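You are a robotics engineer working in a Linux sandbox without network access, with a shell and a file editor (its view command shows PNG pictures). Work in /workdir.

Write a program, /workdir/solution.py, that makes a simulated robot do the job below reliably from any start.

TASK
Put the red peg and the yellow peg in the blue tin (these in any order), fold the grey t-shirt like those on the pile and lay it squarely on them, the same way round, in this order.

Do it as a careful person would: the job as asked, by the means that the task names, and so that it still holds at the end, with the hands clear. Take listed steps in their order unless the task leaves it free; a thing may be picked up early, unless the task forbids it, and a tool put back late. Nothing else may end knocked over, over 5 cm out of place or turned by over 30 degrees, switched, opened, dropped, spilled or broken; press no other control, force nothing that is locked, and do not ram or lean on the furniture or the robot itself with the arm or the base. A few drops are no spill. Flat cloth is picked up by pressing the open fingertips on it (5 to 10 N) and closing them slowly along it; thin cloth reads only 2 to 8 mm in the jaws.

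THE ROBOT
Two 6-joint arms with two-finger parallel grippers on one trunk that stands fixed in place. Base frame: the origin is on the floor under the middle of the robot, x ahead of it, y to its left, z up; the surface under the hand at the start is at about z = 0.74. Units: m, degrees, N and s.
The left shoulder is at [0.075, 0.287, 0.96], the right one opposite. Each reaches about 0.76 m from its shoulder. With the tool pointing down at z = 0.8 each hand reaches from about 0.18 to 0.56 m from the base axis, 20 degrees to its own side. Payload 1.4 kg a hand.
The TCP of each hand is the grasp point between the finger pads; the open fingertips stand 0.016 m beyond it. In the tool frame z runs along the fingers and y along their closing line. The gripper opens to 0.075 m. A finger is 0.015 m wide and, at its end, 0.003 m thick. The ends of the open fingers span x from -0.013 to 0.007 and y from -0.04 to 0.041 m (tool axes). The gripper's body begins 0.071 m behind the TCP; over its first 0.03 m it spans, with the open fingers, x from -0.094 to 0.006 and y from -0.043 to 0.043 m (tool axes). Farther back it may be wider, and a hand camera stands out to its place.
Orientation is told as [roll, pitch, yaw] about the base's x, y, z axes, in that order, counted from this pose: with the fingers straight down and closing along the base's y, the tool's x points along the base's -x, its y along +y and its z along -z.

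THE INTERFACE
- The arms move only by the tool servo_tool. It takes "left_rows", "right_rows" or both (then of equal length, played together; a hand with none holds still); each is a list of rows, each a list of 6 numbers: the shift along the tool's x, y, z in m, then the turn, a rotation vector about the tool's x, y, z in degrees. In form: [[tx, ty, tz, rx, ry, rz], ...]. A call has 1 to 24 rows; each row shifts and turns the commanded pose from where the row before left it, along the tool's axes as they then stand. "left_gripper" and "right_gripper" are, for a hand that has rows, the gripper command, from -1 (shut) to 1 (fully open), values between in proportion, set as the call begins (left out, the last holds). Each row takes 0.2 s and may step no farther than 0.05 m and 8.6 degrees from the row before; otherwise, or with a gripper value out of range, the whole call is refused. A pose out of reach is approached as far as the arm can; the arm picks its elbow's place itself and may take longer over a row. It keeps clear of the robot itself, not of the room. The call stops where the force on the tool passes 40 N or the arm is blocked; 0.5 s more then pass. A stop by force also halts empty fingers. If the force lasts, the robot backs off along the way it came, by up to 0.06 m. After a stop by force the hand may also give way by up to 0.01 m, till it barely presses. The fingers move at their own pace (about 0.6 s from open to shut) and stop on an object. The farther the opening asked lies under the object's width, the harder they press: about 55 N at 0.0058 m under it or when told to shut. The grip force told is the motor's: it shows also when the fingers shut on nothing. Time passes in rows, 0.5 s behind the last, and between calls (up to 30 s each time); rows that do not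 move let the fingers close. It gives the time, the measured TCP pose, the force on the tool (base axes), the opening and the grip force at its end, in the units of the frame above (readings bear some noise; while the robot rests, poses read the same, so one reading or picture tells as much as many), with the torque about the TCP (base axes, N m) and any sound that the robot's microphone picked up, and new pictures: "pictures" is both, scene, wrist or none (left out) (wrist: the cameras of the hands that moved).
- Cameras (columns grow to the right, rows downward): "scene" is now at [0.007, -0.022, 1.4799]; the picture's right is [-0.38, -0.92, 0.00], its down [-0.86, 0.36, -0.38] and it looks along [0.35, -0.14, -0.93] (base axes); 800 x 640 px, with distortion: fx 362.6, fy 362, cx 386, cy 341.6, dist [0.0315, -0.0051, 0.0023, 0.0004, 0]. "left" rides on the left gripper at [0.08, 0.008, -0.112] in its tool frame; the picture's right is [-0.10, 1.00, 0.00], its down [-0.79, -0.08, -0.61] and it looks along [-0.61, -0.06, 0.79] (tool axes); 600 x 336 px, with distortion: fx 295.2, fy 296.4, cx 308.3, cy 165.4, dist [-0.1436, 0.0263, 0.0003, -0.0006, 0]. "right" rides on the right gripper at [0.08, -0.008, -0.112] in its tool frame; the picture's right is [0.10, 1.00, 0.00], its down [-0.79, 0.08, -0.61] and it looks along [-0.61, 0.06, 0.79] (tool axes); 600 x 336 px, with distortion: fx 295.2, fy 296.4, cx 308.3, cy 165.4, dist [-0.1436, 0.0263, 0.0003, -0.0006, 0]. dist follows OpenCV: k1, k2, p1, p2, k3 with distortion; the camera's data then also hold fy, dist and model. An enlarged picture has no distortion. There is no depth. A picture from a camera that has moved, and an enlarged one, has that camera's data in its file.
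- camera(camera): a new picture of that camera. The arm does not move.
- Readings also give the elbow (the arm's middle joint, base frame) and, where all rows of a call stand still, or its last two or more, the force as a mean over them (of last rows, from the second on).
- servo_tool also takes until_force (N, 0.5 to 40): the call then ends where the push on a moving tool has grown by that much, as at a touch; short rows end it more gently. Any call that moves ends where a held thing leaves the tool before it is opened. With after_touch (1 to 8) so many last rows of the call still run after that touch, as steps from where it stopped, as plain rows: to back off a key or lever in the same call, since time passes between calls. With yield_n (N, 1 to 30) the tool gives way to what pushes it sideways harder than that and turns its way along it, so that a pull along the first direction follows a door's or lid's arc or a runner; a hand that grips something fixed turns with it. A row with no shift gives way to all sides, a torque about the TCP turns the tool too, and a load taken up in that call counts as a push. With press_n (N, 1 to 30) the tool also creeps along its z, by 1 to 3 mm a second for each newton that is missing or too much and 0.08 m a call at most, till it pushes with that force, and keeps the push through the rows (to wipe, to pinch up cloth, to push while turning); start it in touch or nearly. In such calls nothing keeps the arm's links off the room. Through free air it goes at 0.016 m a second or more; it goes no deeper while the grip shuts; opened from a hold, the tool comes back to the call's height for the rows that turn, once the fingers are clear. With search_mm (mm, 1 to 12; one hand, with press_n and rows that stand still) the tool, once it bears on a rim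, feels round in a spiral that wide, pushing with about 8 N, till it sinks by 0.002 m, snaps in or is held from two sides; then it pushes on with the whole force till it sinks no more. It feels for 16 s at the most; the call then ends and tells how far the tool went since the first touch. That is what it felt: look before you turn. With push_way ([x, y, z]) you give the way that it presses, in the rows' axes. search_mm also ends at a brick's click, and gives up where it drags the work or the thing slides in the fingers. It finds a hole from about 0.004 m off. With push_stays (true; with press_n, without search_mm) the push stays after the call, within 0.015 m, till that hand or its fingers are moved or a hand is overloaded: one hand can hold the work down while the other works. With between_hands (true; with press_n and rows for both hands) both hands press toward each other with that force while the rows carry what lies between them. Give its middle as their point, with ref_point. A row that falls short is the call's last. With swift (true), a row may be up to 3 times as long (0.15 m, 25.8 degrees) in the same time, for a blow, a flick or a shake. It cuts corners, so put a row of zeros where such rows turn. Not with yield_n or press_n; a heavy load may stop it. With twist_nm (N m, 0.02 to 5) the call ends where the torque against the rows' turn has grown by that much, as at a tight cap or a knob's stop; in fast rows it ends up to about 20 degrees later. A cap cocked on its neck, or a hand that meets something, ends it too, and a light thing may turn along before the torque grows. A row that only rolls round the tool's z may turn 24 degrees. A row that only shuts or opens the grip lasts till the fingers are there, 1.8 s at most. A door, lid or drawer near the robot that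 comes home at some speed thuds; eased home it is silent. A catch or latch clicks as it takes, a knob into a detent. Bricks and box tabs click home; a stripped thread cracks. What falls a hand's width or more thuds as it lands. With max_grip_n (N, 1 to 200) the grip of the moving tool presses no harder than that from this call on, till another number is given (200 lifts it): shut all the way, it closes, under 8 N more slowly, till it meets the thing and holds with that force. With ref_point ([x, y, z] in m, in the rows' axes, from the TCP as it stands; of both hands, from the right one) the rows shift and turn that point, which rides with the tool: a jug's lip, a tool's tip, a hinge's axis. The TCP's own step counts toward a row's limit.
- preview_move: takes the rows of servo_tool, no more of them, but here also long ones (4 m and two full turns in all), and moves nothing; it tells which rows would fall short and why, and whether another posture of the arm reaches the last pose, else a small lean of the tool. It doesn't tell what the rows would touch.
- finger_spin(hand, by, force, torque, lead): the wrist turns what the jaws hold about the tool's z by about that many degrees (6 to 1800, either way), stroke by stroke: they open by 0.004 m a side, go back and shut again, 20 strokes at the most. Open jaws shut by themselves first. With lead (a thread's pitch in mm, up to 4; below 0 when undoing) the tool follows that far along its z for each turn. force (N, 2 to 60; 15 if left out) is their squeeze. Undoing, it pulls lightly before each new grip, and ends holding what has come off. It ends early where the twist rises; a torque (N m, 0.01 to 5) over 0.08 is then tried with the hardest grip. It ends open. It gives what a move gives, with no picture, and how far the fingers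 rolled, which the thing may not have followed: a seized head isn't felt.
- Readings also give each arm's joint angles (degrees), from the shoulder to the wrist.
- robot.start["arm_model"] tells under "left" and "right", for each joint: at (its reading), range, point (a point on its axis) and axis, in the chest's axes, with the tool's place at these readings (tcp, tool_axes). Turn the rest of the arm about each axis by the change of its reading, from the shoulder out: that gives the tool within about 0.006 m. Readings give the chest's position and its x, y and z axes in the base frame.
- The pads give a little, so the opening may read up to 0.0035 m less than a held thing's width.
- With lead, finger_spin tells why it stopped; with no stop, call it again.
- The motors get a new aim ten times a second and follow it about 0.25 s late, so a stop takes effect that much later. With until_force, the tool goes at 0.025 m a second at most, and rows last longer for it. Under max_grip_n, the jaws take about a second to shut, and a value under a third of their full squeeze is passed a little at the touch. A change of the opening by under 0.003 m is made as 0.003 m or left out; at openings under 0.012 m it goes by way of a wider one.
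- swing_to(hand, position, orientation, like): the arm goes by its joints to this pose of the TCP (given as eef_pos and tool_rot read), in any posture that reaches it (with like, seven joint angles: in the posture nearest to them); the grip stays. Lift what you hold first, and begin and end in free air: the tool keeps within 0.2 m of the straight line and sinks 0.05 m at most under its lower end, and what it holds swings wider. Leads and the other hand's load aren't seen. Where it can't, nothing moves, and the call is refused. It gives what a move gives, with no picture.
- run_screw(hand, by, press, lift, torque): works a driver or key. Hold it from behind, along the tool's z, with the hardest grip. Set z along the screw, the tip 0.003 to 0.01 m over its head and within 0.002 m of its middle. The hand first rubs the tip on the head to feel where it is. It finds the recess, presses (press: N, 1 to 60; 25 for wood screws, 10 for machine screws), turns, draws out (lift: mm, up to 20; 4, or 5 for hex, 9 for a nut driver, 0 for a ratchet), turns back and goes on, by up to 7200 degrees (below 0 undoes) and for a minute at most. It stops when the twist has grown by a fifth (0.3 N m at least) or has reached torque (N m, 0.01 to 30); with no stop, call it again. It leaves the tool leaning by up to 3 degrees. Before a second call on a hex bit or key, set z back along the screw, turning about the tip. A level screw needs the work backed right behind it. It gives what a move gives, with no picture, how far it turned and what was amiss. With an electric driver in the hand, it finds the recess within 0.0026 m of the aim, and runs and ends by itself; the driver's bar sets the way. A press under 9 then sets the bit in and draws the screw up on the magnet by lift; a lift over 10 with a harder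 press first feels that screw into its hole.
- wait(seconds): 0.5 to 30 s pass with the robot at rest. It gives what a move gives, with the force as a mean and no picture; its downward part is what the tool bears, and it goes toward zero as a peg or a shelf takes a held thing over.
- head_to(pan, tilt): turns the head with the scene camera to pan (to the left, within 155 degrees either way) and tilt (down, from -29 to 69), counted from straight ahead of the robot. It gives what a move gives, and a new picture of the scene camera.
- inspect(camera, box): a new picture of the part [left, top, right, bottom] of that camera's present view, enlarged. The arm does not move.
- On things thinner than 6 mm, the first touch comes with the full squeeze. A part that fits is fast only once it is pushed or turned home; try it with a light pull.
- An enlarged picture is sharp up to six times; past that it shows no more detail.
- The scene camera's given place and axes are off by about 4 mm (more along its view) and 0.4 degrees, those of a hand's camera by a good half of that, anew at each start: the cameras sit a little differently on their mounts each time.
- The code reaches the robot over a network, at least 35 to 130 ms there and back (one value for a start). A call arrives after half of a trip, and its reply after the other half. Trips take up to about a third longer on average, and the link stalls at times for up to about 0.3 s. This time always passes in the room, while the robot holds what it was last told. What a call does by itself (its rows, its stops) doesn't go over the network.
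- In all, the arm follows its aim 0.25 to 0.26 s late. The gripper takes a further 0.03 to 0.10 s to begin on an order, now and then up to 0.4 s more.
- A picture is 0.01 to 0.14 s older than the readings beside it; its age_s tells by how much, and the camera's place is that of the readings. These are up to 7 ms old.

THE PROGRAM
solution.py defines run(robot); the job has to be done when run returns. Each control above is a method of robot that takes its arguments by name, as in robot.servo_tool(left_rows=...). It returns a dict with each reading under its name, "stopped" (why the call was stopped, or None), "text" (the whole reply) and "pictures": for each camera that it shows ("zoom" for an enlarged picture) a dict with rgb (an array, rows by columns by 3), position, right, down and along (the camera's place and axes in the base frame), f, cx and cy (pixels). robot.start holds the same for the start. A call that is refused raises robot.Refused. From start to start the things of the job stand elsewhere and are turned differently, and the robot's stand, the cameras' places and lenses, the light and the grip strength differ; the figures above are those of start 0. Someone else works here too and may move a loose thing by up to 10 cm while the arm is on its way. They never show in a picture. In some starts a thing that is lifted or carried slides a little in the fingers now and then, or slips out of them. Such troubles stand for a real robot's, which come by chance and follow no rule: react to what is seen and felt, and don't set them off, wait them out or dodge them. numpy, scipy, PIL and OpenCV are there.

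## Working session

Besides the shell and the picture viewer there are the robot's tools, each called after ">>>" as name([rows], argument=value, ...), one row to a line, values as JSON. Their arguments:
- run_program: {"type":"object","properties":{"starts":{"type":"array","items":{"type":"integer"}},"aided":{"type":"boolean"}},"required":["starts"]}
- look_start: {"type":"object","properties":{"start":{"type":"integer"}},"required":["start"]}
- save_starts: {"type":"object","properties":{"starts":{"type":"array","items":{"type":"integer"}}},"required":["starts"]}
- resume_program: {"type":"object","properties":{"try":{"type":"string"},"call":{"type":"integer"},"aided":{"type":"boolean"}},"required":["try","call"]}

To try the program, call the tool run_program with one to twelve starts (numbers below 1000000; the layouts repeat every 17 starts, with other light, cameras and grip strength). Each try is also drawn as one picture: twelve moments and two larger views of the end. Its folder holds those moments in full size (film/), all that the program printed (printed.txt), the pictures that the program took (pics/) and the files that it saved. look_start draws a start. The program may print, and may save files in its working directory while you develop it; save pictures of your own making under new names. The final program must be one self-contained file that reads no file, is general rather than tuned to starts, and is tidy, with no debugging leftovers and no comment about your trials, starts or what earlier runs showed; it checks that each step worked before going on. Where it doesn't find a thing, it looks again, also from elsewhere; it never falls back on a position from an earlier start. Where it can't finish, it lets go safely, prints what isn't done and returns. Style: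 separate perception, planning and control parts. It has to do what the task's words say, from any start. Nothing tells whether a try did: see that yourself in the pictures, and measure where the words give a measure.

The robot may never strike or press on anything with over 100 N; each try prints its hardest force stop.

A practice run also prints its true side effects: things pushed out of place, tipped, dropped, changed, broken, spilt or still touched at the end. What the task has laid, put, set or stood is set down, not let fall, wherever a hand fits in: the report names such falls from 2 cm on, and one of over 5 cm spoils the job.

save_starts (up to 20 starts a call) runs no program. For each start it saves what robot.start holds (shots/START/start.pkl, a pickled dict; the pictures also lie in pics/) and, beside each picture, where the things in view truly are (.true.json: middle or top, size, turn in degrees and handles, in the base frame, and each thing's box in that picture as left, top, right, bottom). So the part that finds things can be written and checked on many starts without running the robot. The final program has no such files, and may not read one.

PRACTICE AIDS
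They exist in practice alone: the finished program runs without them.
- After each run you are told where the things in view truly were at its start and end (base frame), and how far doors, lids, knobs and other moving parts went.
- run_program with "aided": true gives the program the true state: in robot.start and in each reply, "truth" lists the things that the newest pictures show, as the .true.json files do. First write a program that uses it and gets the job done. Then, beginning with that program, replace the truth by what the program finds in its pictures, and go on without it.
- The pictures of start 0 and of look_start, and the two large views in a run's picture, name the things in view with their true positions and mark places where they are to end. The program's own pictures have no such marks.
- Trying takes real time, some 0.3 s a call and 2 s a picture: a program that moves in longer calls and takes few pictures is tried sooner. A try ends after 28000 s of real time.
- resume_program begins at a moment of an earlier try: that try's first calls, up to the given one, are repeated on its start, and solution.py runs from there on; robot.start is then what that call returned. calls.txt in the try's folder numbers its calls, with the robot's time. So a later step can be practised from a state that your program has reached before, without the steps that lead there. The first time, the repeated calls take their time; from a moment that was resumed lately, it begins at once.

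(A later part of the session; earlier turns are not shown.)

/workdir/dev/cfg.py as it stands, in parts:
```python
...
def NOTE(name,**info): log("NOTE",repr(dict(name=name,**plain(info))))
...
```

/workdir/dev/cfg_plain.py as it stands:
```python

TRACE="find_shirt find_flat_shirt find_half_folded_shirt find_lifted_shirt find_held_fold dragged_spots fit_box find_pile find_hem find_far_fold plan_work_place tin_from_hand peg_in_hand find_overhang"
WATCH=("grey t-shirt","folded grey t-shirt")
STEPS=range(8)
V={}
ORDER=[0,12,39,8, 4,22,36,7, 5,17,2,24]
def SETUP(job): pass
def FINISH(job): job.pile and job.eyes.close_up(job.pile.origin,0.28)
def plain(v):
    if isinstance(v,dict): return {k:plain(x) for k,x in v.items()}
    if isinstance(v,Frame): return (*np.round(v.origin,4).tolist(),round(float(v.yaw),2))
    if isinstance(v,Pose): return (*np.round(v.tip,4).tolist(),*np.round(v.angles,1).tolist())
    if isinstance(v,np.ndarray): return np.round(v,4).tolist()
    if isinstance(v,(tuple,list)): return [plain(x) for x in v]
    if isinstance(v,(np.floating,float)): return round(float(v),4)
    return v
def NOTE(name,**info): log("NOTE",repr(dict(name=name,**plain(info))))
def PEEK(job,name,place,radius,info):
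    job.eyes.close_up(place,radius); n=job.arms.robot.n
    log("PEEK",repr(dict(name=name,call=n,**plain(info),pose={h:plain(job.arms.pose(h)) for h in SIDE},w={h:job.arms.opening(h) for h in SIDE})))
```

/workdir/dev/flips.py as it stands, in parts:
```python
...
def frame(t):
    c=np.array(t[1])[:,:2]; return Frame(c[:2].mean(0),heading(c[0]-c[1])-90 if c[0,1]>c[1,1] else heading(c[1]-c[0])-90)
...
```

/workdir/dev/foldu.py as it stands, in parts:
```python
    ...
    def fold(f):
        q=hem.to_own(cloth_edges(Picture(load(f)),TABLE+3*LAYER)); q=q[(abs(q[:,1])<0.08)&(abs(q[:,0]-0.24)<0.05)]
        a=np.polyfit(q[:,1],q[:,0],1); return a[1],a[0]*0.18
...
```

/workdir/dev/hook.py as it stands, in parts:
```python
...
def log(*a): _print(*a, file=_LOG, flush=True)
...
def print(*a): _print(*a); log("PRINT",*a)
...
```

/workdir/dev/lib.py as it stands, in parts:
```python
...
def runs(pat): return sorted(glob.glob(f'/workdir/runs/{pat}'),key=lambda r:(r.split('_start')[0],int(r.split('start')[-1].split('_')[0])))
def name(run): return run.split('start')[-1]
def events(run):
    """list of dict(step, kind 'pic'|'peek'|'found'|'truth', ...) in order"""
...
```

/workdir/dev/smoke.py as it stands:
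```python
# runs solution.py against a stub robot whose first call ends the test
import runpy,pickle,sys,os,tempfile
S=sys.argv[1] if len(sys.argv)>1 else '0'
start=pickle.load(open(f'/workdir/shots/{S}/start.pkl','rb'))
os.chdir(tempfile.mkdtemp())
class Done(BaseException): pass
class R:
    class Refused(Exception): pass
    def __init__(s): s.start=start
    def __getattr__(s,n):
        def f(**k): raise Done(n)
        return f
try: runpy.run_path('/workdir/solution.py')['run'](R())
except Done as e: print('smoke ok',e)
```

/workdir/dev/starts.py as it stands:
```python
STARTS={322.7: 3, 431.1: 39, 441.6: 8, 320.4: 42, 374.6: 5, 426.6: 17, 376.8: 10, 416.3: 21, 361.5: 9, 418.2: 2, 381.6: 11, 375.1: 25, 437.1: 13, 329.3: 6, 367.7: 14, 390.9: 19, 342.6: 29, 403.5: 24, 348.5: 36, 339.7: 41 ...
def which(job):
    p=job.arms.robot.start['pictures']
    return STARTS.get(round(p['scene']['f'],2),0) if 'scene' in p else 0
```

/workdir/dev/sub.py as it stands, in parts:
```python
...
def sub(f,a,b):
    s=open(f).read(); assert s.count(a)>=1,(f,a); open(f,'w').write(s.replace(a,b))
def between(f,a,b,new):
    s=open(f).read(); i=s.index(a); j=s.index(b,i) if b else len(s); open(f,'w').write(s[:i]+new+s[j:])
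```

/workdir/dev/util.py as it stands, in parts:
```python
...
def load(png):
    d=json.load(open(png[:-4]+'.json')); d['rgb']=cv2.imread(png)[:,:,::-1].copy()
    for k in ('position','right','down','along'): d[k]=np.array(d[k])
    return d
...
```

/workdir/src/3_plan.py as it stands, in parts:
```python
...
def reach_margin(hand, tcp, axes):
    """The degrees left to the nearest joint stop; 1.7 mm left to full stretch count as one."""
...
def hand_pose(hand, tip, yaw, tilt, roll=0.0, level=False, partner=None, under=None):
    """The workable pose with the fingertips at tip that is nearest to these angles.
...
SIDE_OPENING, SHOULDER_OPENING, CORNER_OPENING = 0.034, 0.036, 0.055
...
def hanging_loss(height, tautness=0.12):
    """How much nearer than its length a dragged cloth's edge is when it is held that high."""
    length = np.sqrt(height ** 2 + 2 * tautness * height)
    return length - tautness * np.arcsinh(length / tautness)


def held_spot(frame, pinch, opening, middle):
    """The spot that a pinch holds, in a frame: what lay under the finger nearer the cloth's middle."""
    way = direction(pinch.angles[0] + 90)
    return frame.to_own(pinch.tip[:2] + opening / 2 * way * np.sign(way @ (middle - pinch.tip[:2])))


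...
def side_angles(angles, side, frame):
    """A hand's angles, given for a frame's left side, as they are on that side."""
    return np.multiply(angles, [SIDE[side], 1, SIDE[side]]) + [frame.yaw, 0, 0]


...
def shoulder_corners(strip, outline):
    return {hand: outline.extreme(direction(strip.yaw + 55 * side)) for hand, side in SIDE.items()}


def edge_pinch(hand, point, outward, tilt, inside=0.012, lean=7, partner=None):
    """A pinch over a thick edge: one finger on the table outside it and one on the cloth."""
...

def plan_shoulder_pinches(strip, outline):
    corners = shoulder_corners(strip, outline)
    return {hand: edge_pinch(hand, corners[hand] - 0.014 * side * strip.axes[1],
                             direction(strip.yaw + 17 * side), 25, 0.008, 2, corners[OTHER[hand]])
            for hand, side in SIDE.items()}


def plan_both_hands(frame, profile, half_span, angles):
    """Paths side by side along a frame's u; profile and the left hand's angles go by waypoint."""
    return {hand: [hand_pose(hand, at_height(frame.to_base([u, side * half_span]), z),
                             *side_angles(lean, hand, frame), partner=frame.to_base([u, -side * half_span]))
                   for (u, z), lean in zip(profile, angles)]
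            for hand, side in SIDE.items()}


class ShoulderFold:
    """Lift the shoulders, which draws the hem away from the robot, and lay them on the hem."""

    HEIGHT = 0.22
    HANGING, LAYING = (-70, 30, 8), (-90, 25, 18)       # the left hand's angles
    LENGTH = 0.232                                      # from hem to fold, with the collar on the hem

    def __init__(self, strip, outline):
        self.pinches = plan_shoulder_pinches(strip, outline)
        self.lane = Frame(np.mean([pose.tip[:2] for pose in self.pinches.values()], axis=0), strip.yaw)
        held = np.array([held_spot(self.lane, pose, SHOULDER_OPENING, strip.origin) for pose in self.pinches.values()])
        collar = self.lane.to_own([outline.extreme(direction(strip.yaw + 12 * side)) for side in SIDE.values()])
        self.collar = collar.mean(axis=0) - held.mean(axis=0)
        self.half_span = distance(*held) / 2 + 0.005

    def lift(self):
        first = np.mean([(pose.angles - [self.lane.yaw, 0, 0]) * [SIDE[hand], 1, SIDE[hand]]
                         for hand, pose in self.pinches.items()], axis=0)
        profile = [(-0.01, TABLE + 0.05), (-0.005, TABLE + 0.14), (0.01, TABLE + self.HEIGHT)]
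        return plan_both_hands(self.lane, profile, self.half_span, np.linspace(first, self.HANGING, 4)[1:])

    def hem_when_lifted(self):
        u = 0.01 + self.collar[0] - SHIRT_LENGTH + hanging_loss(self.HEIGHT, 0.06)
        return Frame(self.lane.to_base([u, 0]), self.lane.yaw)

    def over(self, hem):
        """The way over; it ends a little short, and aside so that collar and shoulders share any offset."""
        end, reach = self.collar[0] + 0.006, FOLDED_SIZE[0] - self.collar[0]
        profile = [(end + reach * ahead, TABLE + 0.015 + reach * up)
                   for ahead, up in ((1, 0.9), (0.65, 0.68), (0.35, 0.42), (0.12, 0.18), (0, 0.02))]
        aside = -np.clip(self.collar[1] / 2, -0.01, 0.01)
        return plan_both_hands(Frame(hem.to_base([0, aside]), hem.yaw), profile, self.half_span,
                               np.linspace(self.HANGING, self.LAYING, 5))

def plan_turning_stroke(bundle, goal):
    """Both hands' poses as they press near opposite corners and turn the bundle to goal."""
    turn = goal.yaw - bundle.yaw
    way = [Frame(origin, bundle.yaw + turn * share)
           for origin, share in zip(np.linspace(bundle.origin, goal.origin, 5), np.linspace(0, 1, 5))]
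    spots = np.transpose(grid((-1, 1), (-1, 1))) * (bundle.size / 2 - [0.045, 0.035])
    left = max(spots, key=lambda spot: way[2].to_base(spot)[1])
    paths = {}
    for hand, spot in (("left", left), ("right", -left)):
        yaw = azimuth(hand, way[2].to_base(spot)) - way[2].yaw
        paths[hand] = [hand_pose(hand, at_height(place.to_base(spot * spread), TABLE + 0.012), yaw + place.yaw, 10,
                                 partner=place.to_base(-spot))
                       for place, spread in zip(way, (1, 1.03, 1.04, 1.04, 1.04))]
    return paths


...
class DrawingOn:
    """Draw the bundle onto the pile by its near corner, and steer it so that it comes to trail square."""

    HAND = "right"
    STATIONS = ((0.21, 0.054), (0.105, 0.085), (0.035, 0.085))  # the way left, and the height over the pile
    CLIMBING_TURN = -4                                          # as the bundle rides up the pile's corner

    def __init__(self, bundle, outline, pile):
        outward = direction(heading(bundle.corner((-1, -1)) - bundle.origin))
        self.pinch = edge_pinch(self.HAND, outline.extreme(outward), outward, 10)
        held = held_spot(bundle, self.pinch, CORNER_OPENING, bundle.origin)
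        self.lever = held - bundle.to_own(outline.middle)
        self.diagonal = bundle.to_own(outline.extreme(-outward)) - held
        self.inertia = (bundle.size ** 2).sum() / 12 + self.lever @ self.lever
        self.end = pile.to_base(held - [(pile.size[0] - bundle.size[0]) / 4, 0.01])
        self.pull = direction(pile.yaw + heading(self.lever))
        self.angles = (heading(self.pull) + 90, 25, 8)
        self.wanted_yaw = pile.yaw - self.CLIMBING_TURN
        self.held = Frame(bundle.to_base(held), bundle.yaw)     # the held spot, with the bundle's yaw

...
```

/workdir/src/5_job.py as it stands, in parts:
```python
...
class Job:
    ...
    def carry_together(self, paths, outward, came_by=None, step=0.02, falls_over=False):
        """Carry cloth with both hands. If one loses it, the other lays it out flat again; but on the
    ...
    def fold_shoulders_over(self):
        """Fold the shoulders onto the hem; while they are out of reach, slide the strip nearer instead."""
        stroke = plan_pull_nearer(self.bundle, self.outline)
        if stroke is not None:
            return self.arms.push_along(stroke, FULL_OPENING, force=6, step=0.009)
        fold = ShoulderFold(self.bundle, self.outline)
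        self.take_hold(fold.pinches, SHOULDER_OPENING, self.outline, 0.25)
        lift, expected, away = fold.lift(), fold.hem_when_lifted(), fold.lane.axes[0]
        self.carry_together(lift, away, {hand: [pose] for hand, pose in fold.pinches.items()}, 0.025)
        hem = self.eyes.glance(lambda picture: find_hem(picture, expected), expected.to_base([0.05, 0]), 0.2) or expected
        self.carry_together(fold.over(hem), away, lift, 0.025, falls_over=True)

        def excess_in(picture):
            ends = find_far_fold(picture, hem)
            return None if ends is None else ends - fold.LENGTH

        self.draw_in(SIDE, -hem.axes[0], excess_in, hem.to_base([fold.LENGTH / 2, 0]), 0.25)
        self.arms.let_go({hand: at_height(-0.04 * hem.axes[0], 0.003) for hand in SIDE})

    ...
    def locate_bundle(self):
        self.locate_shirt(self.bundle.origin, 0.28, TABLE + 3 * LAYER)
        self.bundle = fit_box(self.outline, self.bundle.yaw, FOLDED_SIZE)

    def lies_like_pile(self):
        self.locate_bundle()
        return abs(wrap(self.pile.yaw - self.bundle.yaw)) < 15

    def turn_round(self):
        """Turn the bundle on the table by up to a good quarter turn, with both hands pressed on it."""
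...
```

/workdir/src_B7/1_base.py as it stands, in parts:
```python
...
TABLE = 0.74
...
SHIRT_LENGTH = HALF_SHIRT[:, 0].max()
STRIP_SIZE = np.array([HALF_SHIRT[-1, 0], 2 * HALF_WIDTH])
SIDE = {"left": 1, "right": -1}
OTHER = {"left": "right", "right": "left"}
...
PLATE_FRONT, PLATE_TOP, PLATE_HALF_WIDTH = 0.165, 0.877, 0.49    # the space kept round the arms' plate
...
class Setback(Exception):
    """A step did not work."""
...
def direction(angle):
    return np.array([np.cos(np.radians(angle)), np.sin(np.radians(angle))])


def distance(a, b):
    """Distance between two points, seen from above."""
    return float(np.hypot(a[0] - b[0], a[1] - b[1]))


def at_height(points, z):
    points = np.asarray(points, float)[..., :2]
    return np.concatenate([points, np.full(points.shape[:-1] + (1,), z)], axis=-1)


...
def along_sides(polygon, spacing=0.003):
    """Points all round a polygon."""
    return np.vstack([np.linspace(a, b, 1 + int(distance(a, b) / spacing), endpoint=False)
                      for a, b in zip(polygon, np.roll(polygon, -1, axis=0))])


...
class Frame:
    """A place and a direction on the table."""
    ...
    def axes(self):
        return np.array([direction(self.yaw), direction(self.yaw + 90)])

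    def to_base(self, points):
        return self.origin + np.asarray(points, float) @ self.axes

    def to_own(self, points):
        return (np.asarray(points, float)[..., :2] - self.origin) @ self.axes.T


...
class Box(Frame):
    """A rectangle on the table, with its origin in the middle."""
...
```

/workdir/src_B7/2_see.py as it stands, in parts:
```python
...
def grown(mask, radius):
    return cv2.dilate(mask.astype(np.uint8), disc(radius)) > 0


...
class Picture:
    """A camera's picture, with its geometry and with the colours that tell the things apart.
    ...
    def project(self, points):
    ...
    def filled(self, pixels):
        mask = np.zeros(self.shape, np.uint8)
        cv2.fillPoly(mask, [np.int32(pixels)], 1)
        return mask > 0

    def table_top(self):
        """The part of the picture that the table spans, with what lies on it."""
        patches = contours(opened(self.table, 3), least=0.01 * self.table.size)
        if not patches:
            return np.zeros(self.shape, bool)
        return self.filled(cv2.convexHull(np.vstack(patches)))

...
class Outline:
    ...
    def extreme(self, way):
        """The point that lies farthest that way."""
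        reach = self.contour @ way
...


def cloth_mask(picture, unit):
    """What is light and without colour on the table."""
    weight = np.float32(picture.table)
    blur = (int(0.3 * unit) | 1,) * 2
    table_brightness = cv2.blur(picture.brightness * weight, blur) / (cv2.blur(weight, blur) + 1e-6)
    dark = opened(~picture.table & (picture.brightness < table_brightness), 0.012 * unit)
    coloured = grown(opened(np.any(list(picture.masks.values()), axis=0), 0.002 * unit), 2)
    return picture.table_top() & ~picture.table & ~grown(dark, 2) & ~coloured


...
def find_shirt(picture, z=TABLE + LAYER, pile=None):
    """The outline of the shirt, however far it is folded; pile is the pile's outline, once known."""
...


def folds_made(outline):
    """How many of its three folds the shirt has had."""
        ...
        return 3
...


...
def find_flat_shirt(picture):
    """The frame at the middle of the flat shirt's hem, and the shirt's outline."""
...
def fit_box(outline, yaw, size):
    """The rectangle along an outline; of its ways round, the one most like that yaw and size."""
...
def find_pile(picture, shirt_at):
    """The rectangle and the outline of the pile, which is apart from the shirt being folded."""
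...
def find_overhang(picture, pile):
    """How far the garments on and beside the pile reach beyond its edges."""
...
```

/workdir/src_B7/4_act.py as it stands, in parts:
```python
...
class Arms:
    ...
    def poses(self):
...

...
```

View /workdir/tmp/a.png

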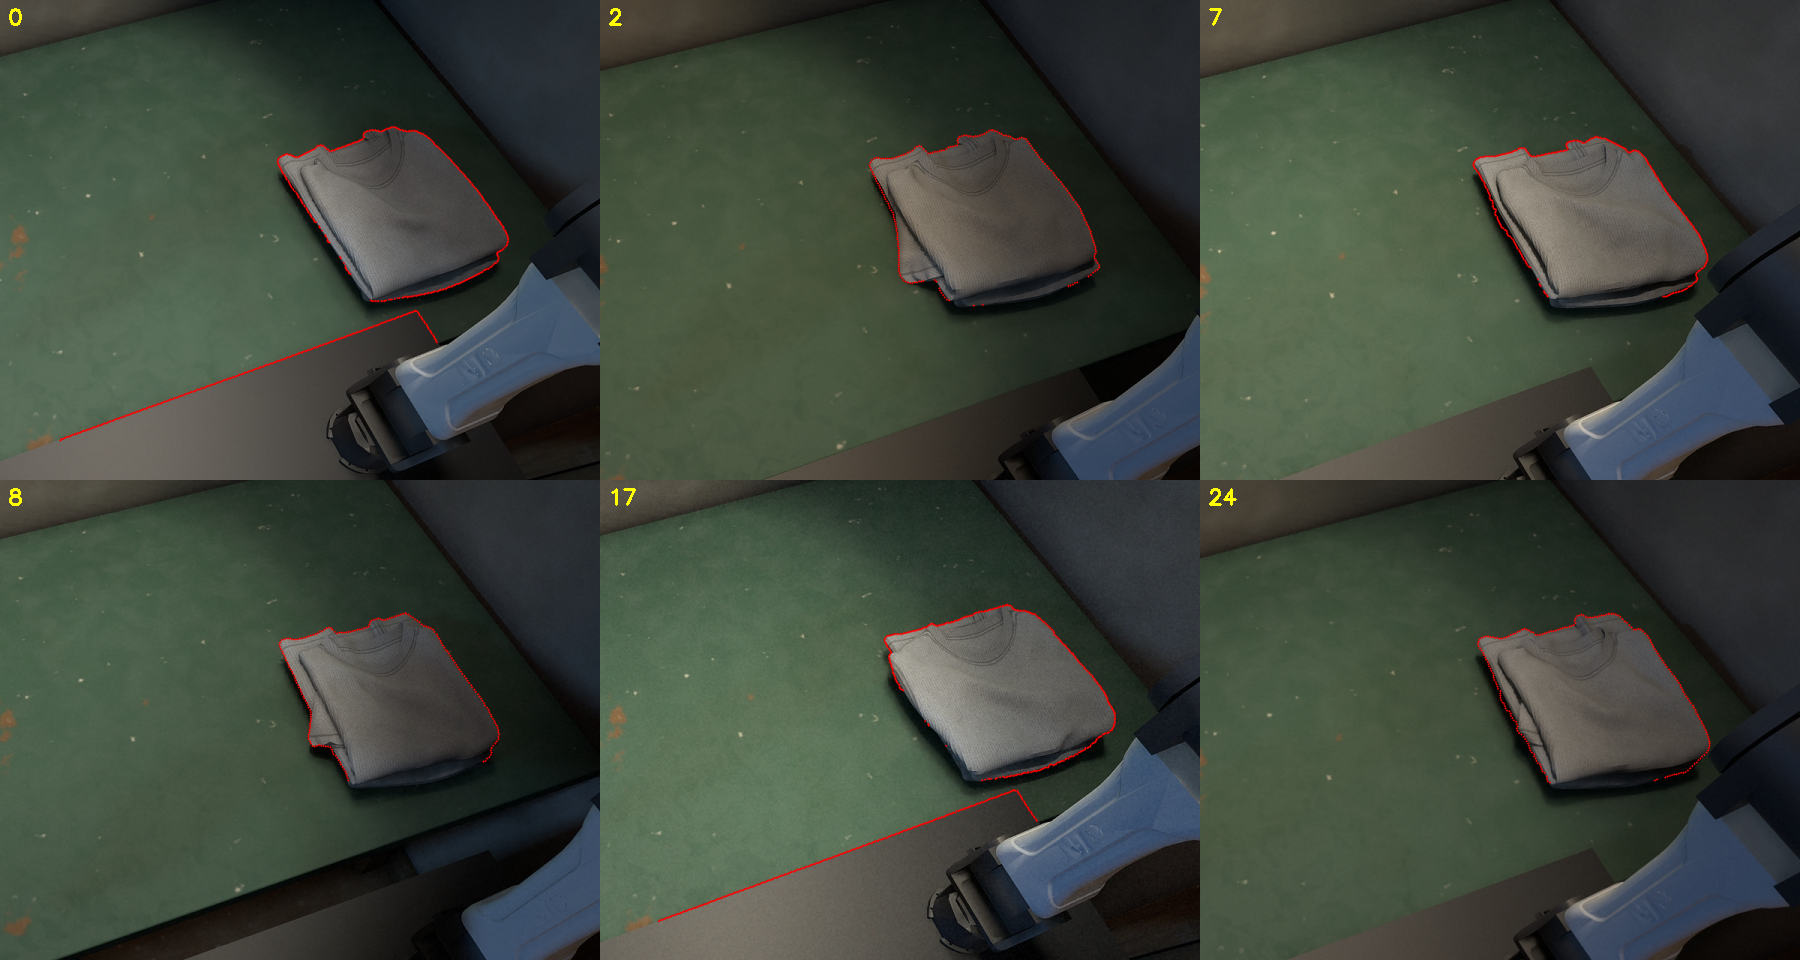

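```bash
cd /workdir && cp dev/cfg.py dev/cfg_track.py && python - <<'E'
exec(open('dev/sub.py').read())
sub(S,'''    return picture.table_top() & ~picture.table & ~grown(dark, 2) & ~coloured
''','''    plate = Box(np.array([PLATE_FRONT - 0.08, 0]), 0, np.array([0.16, 2 * PLATE_HALF_WIDTH]))
    own = picture.filled(picture.project(at_height(along_sides(plate.polygon, 0.05), PLATE_TOP)))
    return picture.table_top() & ~picture.table & ~grown(dark, 2) & ~coloured & ~own
''')
between(P,"def plan_both_hands(","def plan_turning_stroke(",'''def plan_both_hands(frame, profile, half_span, angles):
    """Paths side by side along a frame's u. By waypoint, profile tells u, the height and how far
    the right hand is drawn towards the left one, and angles tells the left hand's."""
    paths = {hand: [] for hand in SIDE}
    for (u, height, drawn_in), lean in zip(profile, angles):
        tips = {"left": frame.to_base([u, half_span]), "right": frame.to_base([u, drawn_in - half_span])}
        for hand, path in paths.items():
            path.append(hand_pose(hand, at_height(tips[hand], TABLE + height), *side_angles(lean, hand, frame),
                                  partner=tips[OTHER[hand]]))
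    return paths


class ShoulderFold:
    """Lift the shoulders, which draws the hem away from the robot, and lay them on the hem.

    The right sleeve lies uppermost and may swing open as it hangs. The right hand is drawn in
    meanwhile, so that this sleeve comes down well inside the strip.
    """

    HEIGHT = 0.22
    HANGING, LAYING = (-70, 30, 8), (-90, 25, 18)       # the left hand's angles
    LENGTH = 0.232                                      # from hem to fold, with the collar on the hem
    LIFT = ((-0.01, 0.05, 0), (-0.005, 0.14, 0), (0.01, HEIGHT, 0))
    OVER = ((0.2, 0.195, 0.04), (0.13, 0.15, 0.05), (0.07, 0.1, 0.03), (0.02, 0.05, 0.008), (-0.006, 0.02, 0))
    TURN = (0, 0.25, 0.5, 0.75, 1)
    PINCH = (0.014, 0.008)

    def __init__(self, strip, outline):
        corners = shoulder_corners(strip, outline)
        self.pinches = {hand: edge_pinch(hand, corners[hand] - self.PINCH[0] * side * strip.axes[1],
                                         direction(strip.yaw + 17 * side), 25, self.PINCH[1], 2, corners[OTHER[hand]])
                        for hand, side in SIDE.items()}
        self.lane = Frame(np.mean([pose.tip[:2] for pose in self.pinches.values()], axis=0), strip.yaw)
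        held = np.array([held_spot(self.lane, pose, SHOULDER_OPENING, strip.origin) for pose in self.pinches.values()])
        collar = self.lane.to_own([outline.extreme(direction(strip.yaw + 12 * side)) for side in SIDE.values()])
        self.collar = collar.mean(axis=0) - held.mean(axis=0)
        self.half_span = distance(*held) / 2 + 0.005

    def lift(self):
        first = np.mean([(pose.angles - [self.lane.yaw, 0, 0]) * [SIDE[hand], 1, SIDE[hand]]
                         for hand, pose in self.pinches.items()], axis=0)
        return plan_both_hands(self.lane, self.LIFT, self.half_span, np.linspace(first, self.HANGING, 4)[1:])

    def hem_when_lifted(self):
        u = 0.01 + self.collar[0] - SHIRT_LENGTH + hanging_loss(self.HEIGHT, 0.06)
        return Frame(self.lane.to_base([u, 0]), self.lane.yaw)

    def over(self, hem):
        """The way over; it ends a little short, and aside so that collar and shoulders share any offset."""
        end = Frame(hem.to_base([self.collar[0] + 0.002, -np.clip(self.collar[1] / 2, -0.01, 0.01)]), hem.yaw)
        angles = [np.add(self.HANGING, share * np.subtract(self.LAYING, self.HANGING)) for share in self.TURN]
        return plan_both_hands(end, self.OVER, self.half_span, angles)


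''')
between(P,"def plan_shoulder_pinches(","def plan_both_hands(","")
sub(P,"CLIMBING_TURN = -4 ","CLIMBING_TURN = -3 ")
sub(P,"bundle.size[0]) / 4, 0.01])","bundle.size[0]) / 4, 0.015])")
sub(J,'''        self.locate_bundle()
        drawing = DrawingOn''','''        self.locate_bundle()
        if self.outline.area < 0.035:
            raise Setback("the shirt no longer lies beside the pile")
        drawing = DrawingOn''')
sub(J,'''        self.carry_together(fold.over(hem)''','''        NOTE("lifted", hem=hem, hands=self.arms.poses())
        self.carry_together(fold.over(hem)''')
E
cat dev/sub.py; cp dev/cfg_plain.py dev/cfg.py; cat >> dev/cfg.py <<'E'
ORDER=[0,12,39,8, 2,22,36,7, 5,17,4,24]
def SETUP(job):
    k=ORDER.index(which(job))%3; F=ShoulderFold
    if k==1:
        F.LIFT=((-0.01, 0.05, 0), (-0.005, 0.14, 0.015), (0.01, 0.22, 0.035))
        F.OVER=((0.2, 0.195, 0.045), (0.13, 0.15, 0.045), (0.07, 0.1, 0.025), (0.02, 0.05, 0.005), (-0.006, 0.02, 0))
        F.HANGING=(-60,35,8); F.TURN=(0,0,0.2,0.7,1)
    if k==2:
        F.PINCH=(0.025,0.012)
        F.OVER=((0.2, 0.195, 0.02), (0.13, 0.15, 0.025), (0.07, 0.1, 0.015), (0.02, 0.05, 0.004), (-0.006, 0.02, 0))
        F.TURN=(0,0,0.2,0.7,1)
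    log("VARIANT",k)
E
sh dev/mk.sh && python dev/smoke.py 7; cat dev/shirts.py | head -30; grep -n "def which" -A8 dev/starts.py | cut -c1-200
```

```text
P='src/3_plan.py'; J='src/5_job.py'; S='src/2_see.py'; A='src/4_act.py'; B='src/1_base.py'
def sub(f,a,b):
    s=open(f).read(); assert s.count(a)>=1,(f,a); open(f,'w').write(s.replace(a,b))
def between(f,a,b,new):
    s=open(f).read(); i=s.index(a); j=s.index(b,i) if b else len(s); open(f,'w').write(s[:i]+new+s[j:])
smoke ok servo_tool
exec(open('/workdir/dev/lib.py').read())
from multiprocessing import Pool
def one(r):
    o=name(r).rjust(3); pile=None; ev=events(r)
    pe=[e for e in ev if e['found'] and e['found'][0].startswith('find_pile') and 'None' not in e['found'][0]]
    if pe: pile=find_pile(Picture(load(pe[-1]['file'])),np.array([0.45,0]))
    first=[e for e in ev if e['cam']=='scene'][0]
    for e in [first]+[e for e in ev if e['found'] and re.match('find_(flat|half|bundle)',e['found'][0])]:
        p=Picture(load(e['file'])); s=find_shirt(p,TABLE+0.005,pile[1] if pile and e['step'] in '4567' else None)
        o+=f" {e['step']}{e['cam'][0]}:"+('NONE' if s is None else f"{s.area*1000:.0f}/{len(s.edge)/len(s.contour)*10:.0f}")
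    if pile: o+=f" over {find_overhang(Picture(load([e for e in ev if e['cam']=='zoom'][-1]['file'])),pile[0])}"[:12]+f" pileshare {share_on(fit_box(pile[1],0,FOLDED_SIZE).polygon,pile[1].edge):.2f} {fit_box(pile[1],0,FOLDED_SIZE).size}"
    return o
with Pool(2) as P: print(*P.map(one,runs(sys.argv[1])),sep='\n')
2:def which(job):
3-    p=job.arms.robot.start['pictures']
4-    return STARTS.get(round(p['scene']['f'],2),0) if 'scene' in p else 0
```

```bash
cd /workdir && python - <<'E'
exec(open('/workdir/dev/lib.py').read())
from multiprocessing import Pool
def one(r):
    E=events(r); o=name(r).rjust(3)
    e=[e for e in E if any(f.startswith('find_flat') for f in e['found'])][0]; s=find_flat_shirt(Picture(load(e['file'])))
    o+=f" {s[0].origin} {s[0].yaw:.1f} {s[1].area:.3f} was {[f for f in e['found'] if f.startswith('find_flat')][0][24:52]}"
    e=[e for e in E if any(f.startswith('find_pile') for f in e['found'])][-1]; pile=find_pile(Picture(load(e['file'])),np.array([0.45,0]))
    e=[e for e in E if any(f.startswith('find_overhang') for f in e['found'])][1]; o+=f" over {find_overhang(Picture(load(e['file'])),pile[0]):.3f}"
    e=[e for e in E if e['step']=='4' and e['found'] and e['found'][0].startswith('find_shirt')][-2]; ol=find_shirt(Picture(load(e['file'])),0.746,pile[1]); b=fit_box(ol,0,STRIP_SIZE)
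    o+=f" strip {b.origin} {b.size} {folds_made(ol)}"
    if name(r) in('0','7'):
        F=ShoulderFold
        F.LIFT=((-0.01, 0.05, 0), (-0.005, 0.14, 0.015), (0.01, 0.22, 0.035)); F.HANGING=(-60,35,8); F.TURN=(0,0,0.2,0.7,1); F.PINCH=(0.025,0.012)
        f=F(b,ol); L=f.lift(); O=f.over(f.hem_when_lifted())
        for l,rr in zip([f.pinches['left']]+L['left']+O['left'],[f.pinches['right']]+L['right']+O['right']): o+=f"\n      {l.tip} {l.angles.round()} {rr.tip} {rr.angles.round()} {reach_margin('left',l.tcp,l.axes):.0f} {reach_margin('right',rr.tcp,rr.axes):.0f}"
    return o
with Pool(2) as P: print(*P.map(one,runs('046*')),sep='\n')
E
```

```text
  0 [ 0.185 -0.187] -0.1 0.186 was [ 0.1845 -0.1867],-0.1), Out over 0.008 strip [ 0.368 -0.063] [0.471 0.203] 2
      [ 0.591 -0.013  0.748] [-72.  43.  -2.] [ 0.58  -0.147  0.748] [69. 25.  2.] 11 15
      [ 0.58  -0.014  0.79 ] [-71.  36.   1.] [ 0.571 -0.146  0.79 ] [63. 34. -1.] 10 44
      [ 0.585 -0.014  0.88 ] [-67.  41.   5.] [ 0.577 -0.131  0.88 ] [60. 37. -5.] 13 39
      [ 0.6   -0.015  0.96 ] [-69.  47.  12.] [ 0.593 -0.112  0.96 ] [61. 41. -4.] 11 15
      [ 0.541 -0.013  0.935] [-69.  41.   4.] [ 0.534 -0.105  0.935] [61. 41. -4.] 22 52
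      [ 0.471 -0.008  0.89 ] [-69.  45.   4.] [ 0.465 -0.091  0.89 ] [61. 45. -4.] 66 63
      [ 0.411 -0.004  0.84 ] [-70.  39.   6.] [ 0.404 -0.107  0.84 ] [62. 39. -6.] 63 46
      [ 0.361 -0.001  0.79 ] [-85.  30.  15.] [ 0.353 -0.125  0.79 ] [ 77.  30. -15.] 53 32
      [0.335 0.001 0.76 ] [-94.  25.  18.] [ 0.326 -0.131  0.76 ] [ 86.  25. -18.] 49 26
  2 [ 0.246 -0.132] -0.3 0.196 was [ 0.2463 -0.1319],-0.3), Out over 0.031 strip [ 0.37  -0.069] [0.471 0.201] 2
  4 [ 0.181 -0.187] 0.3 0.185 was [ 0.181  -0.1866],0.3), Outl over 0.015 strip [ 0.374 -0.067] [0.472 0.205] 2
  5 [ 0.19  -0.178] 0.0 0.189 was [ 0.1898 -0.178 ],0.1), Outl over 0.017 strip [ 0.372 -0.047] [0.471 0.205] 2
  7 [ 0.185 -0.227] -0.3 0.185 was [ 0.1847 -0.2269],-0.2), Out over 0.014 strip [ 0.372 -0.121] [0.472 0.204] 2
      [ 0.594 -0.068  0.748] [-66.  47.  -2.] [ 0.582 -0.206  0.748] [70. 25.  2.] 10 17
      [ 0.582 -0.069  0.79 ] [-68.  42.   5.] [ 0.575 -0.204  0.79 ] [62. 36. -1.] 14 47
      [ 0.587 -0.07   0.88 ] [-61.  43.   9.] [ 0.581 -0.189  0.88 ] [60. 35. -5.] 12 38
      [ 0.602 -0.07   0.96 ] [-63.  53.  12.] [ 0.597 -0.17   0.96 ] [62. 39. -4.] 12 12
      [ 0.544 -0.069  0.935] [-63.  43.   4.] [ 0.54  -0.163  0.935] [62. 41. -4.] 14 48
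      [ 0.475 -0.065  0.89 ] [-68.  43.   4.] [ 0.47 -0.15  0.89] [62. 43. -4.] 55 59
      [ 0.415 -0.062  0.84 ] [-69.  39.   6.] [ 0.409 -0.167  0.84 ] [63. 39. -6.] 74 44
      [ 0.365 -0.059  0.79 ] [-84.  28.  15.] [ 0.358 -0.186  0.79 ] [ 78.  28. -15.] 68 30
      [ 0.339 -0.058  0.76 ] [-93.  25.  18.] [ 0.332 -0.193  0.76 ] [ 87.  25. -18.] 62 22
  8 [ 0.283 -0.123] -0.2 0.190 was [ 0.2833 -0.1229],-0.2), Out over 0.009 strip [ 0.37  -0.041] [0.469 0.198] 2
 12 [ 0.17  -0.127] -0.2 0.179 was [ 0.1698 -0.1269],-0.1), Out over 0.022 strip [ 0.375 -0.025] [0.472 0.211] 2
 17 [ 0.185 -0.18 ] 0.3 0.187 was [ 0.1854 -0.1805],0.3), Outl over 0.021 strip [ 0.369 -0.048] [0.471 0.206] 2
 22 [ 0.189 -0.186] 0.2 0.188 was [ 0.1893 -0.1862],0.2), Outl over 0.018 strip [ 0.372 -0.066] [0.472 0.206] 2
 24 [ 0.191 -0.235] 0.2 0.189 was [ 0.1909 -0.2356],0.2), Outl over 0.013 strip [ 0.352 -0.129] [0.47  0.204] 2
 36 [ 0.24  -0.129] 0.5 0.192 was [ 0.2397 -0.1285],0.5), Outl over 0.009 strip [ 0.374 -0.068] [0.471 0.205] 2
 39 [ 0.183 -0.175] -0.1 0.186 was [ 0.183  -0.1753],-0.0), Out over 0.013 strip [ 0.371 -0.043] [0.472 0.209] 2
```

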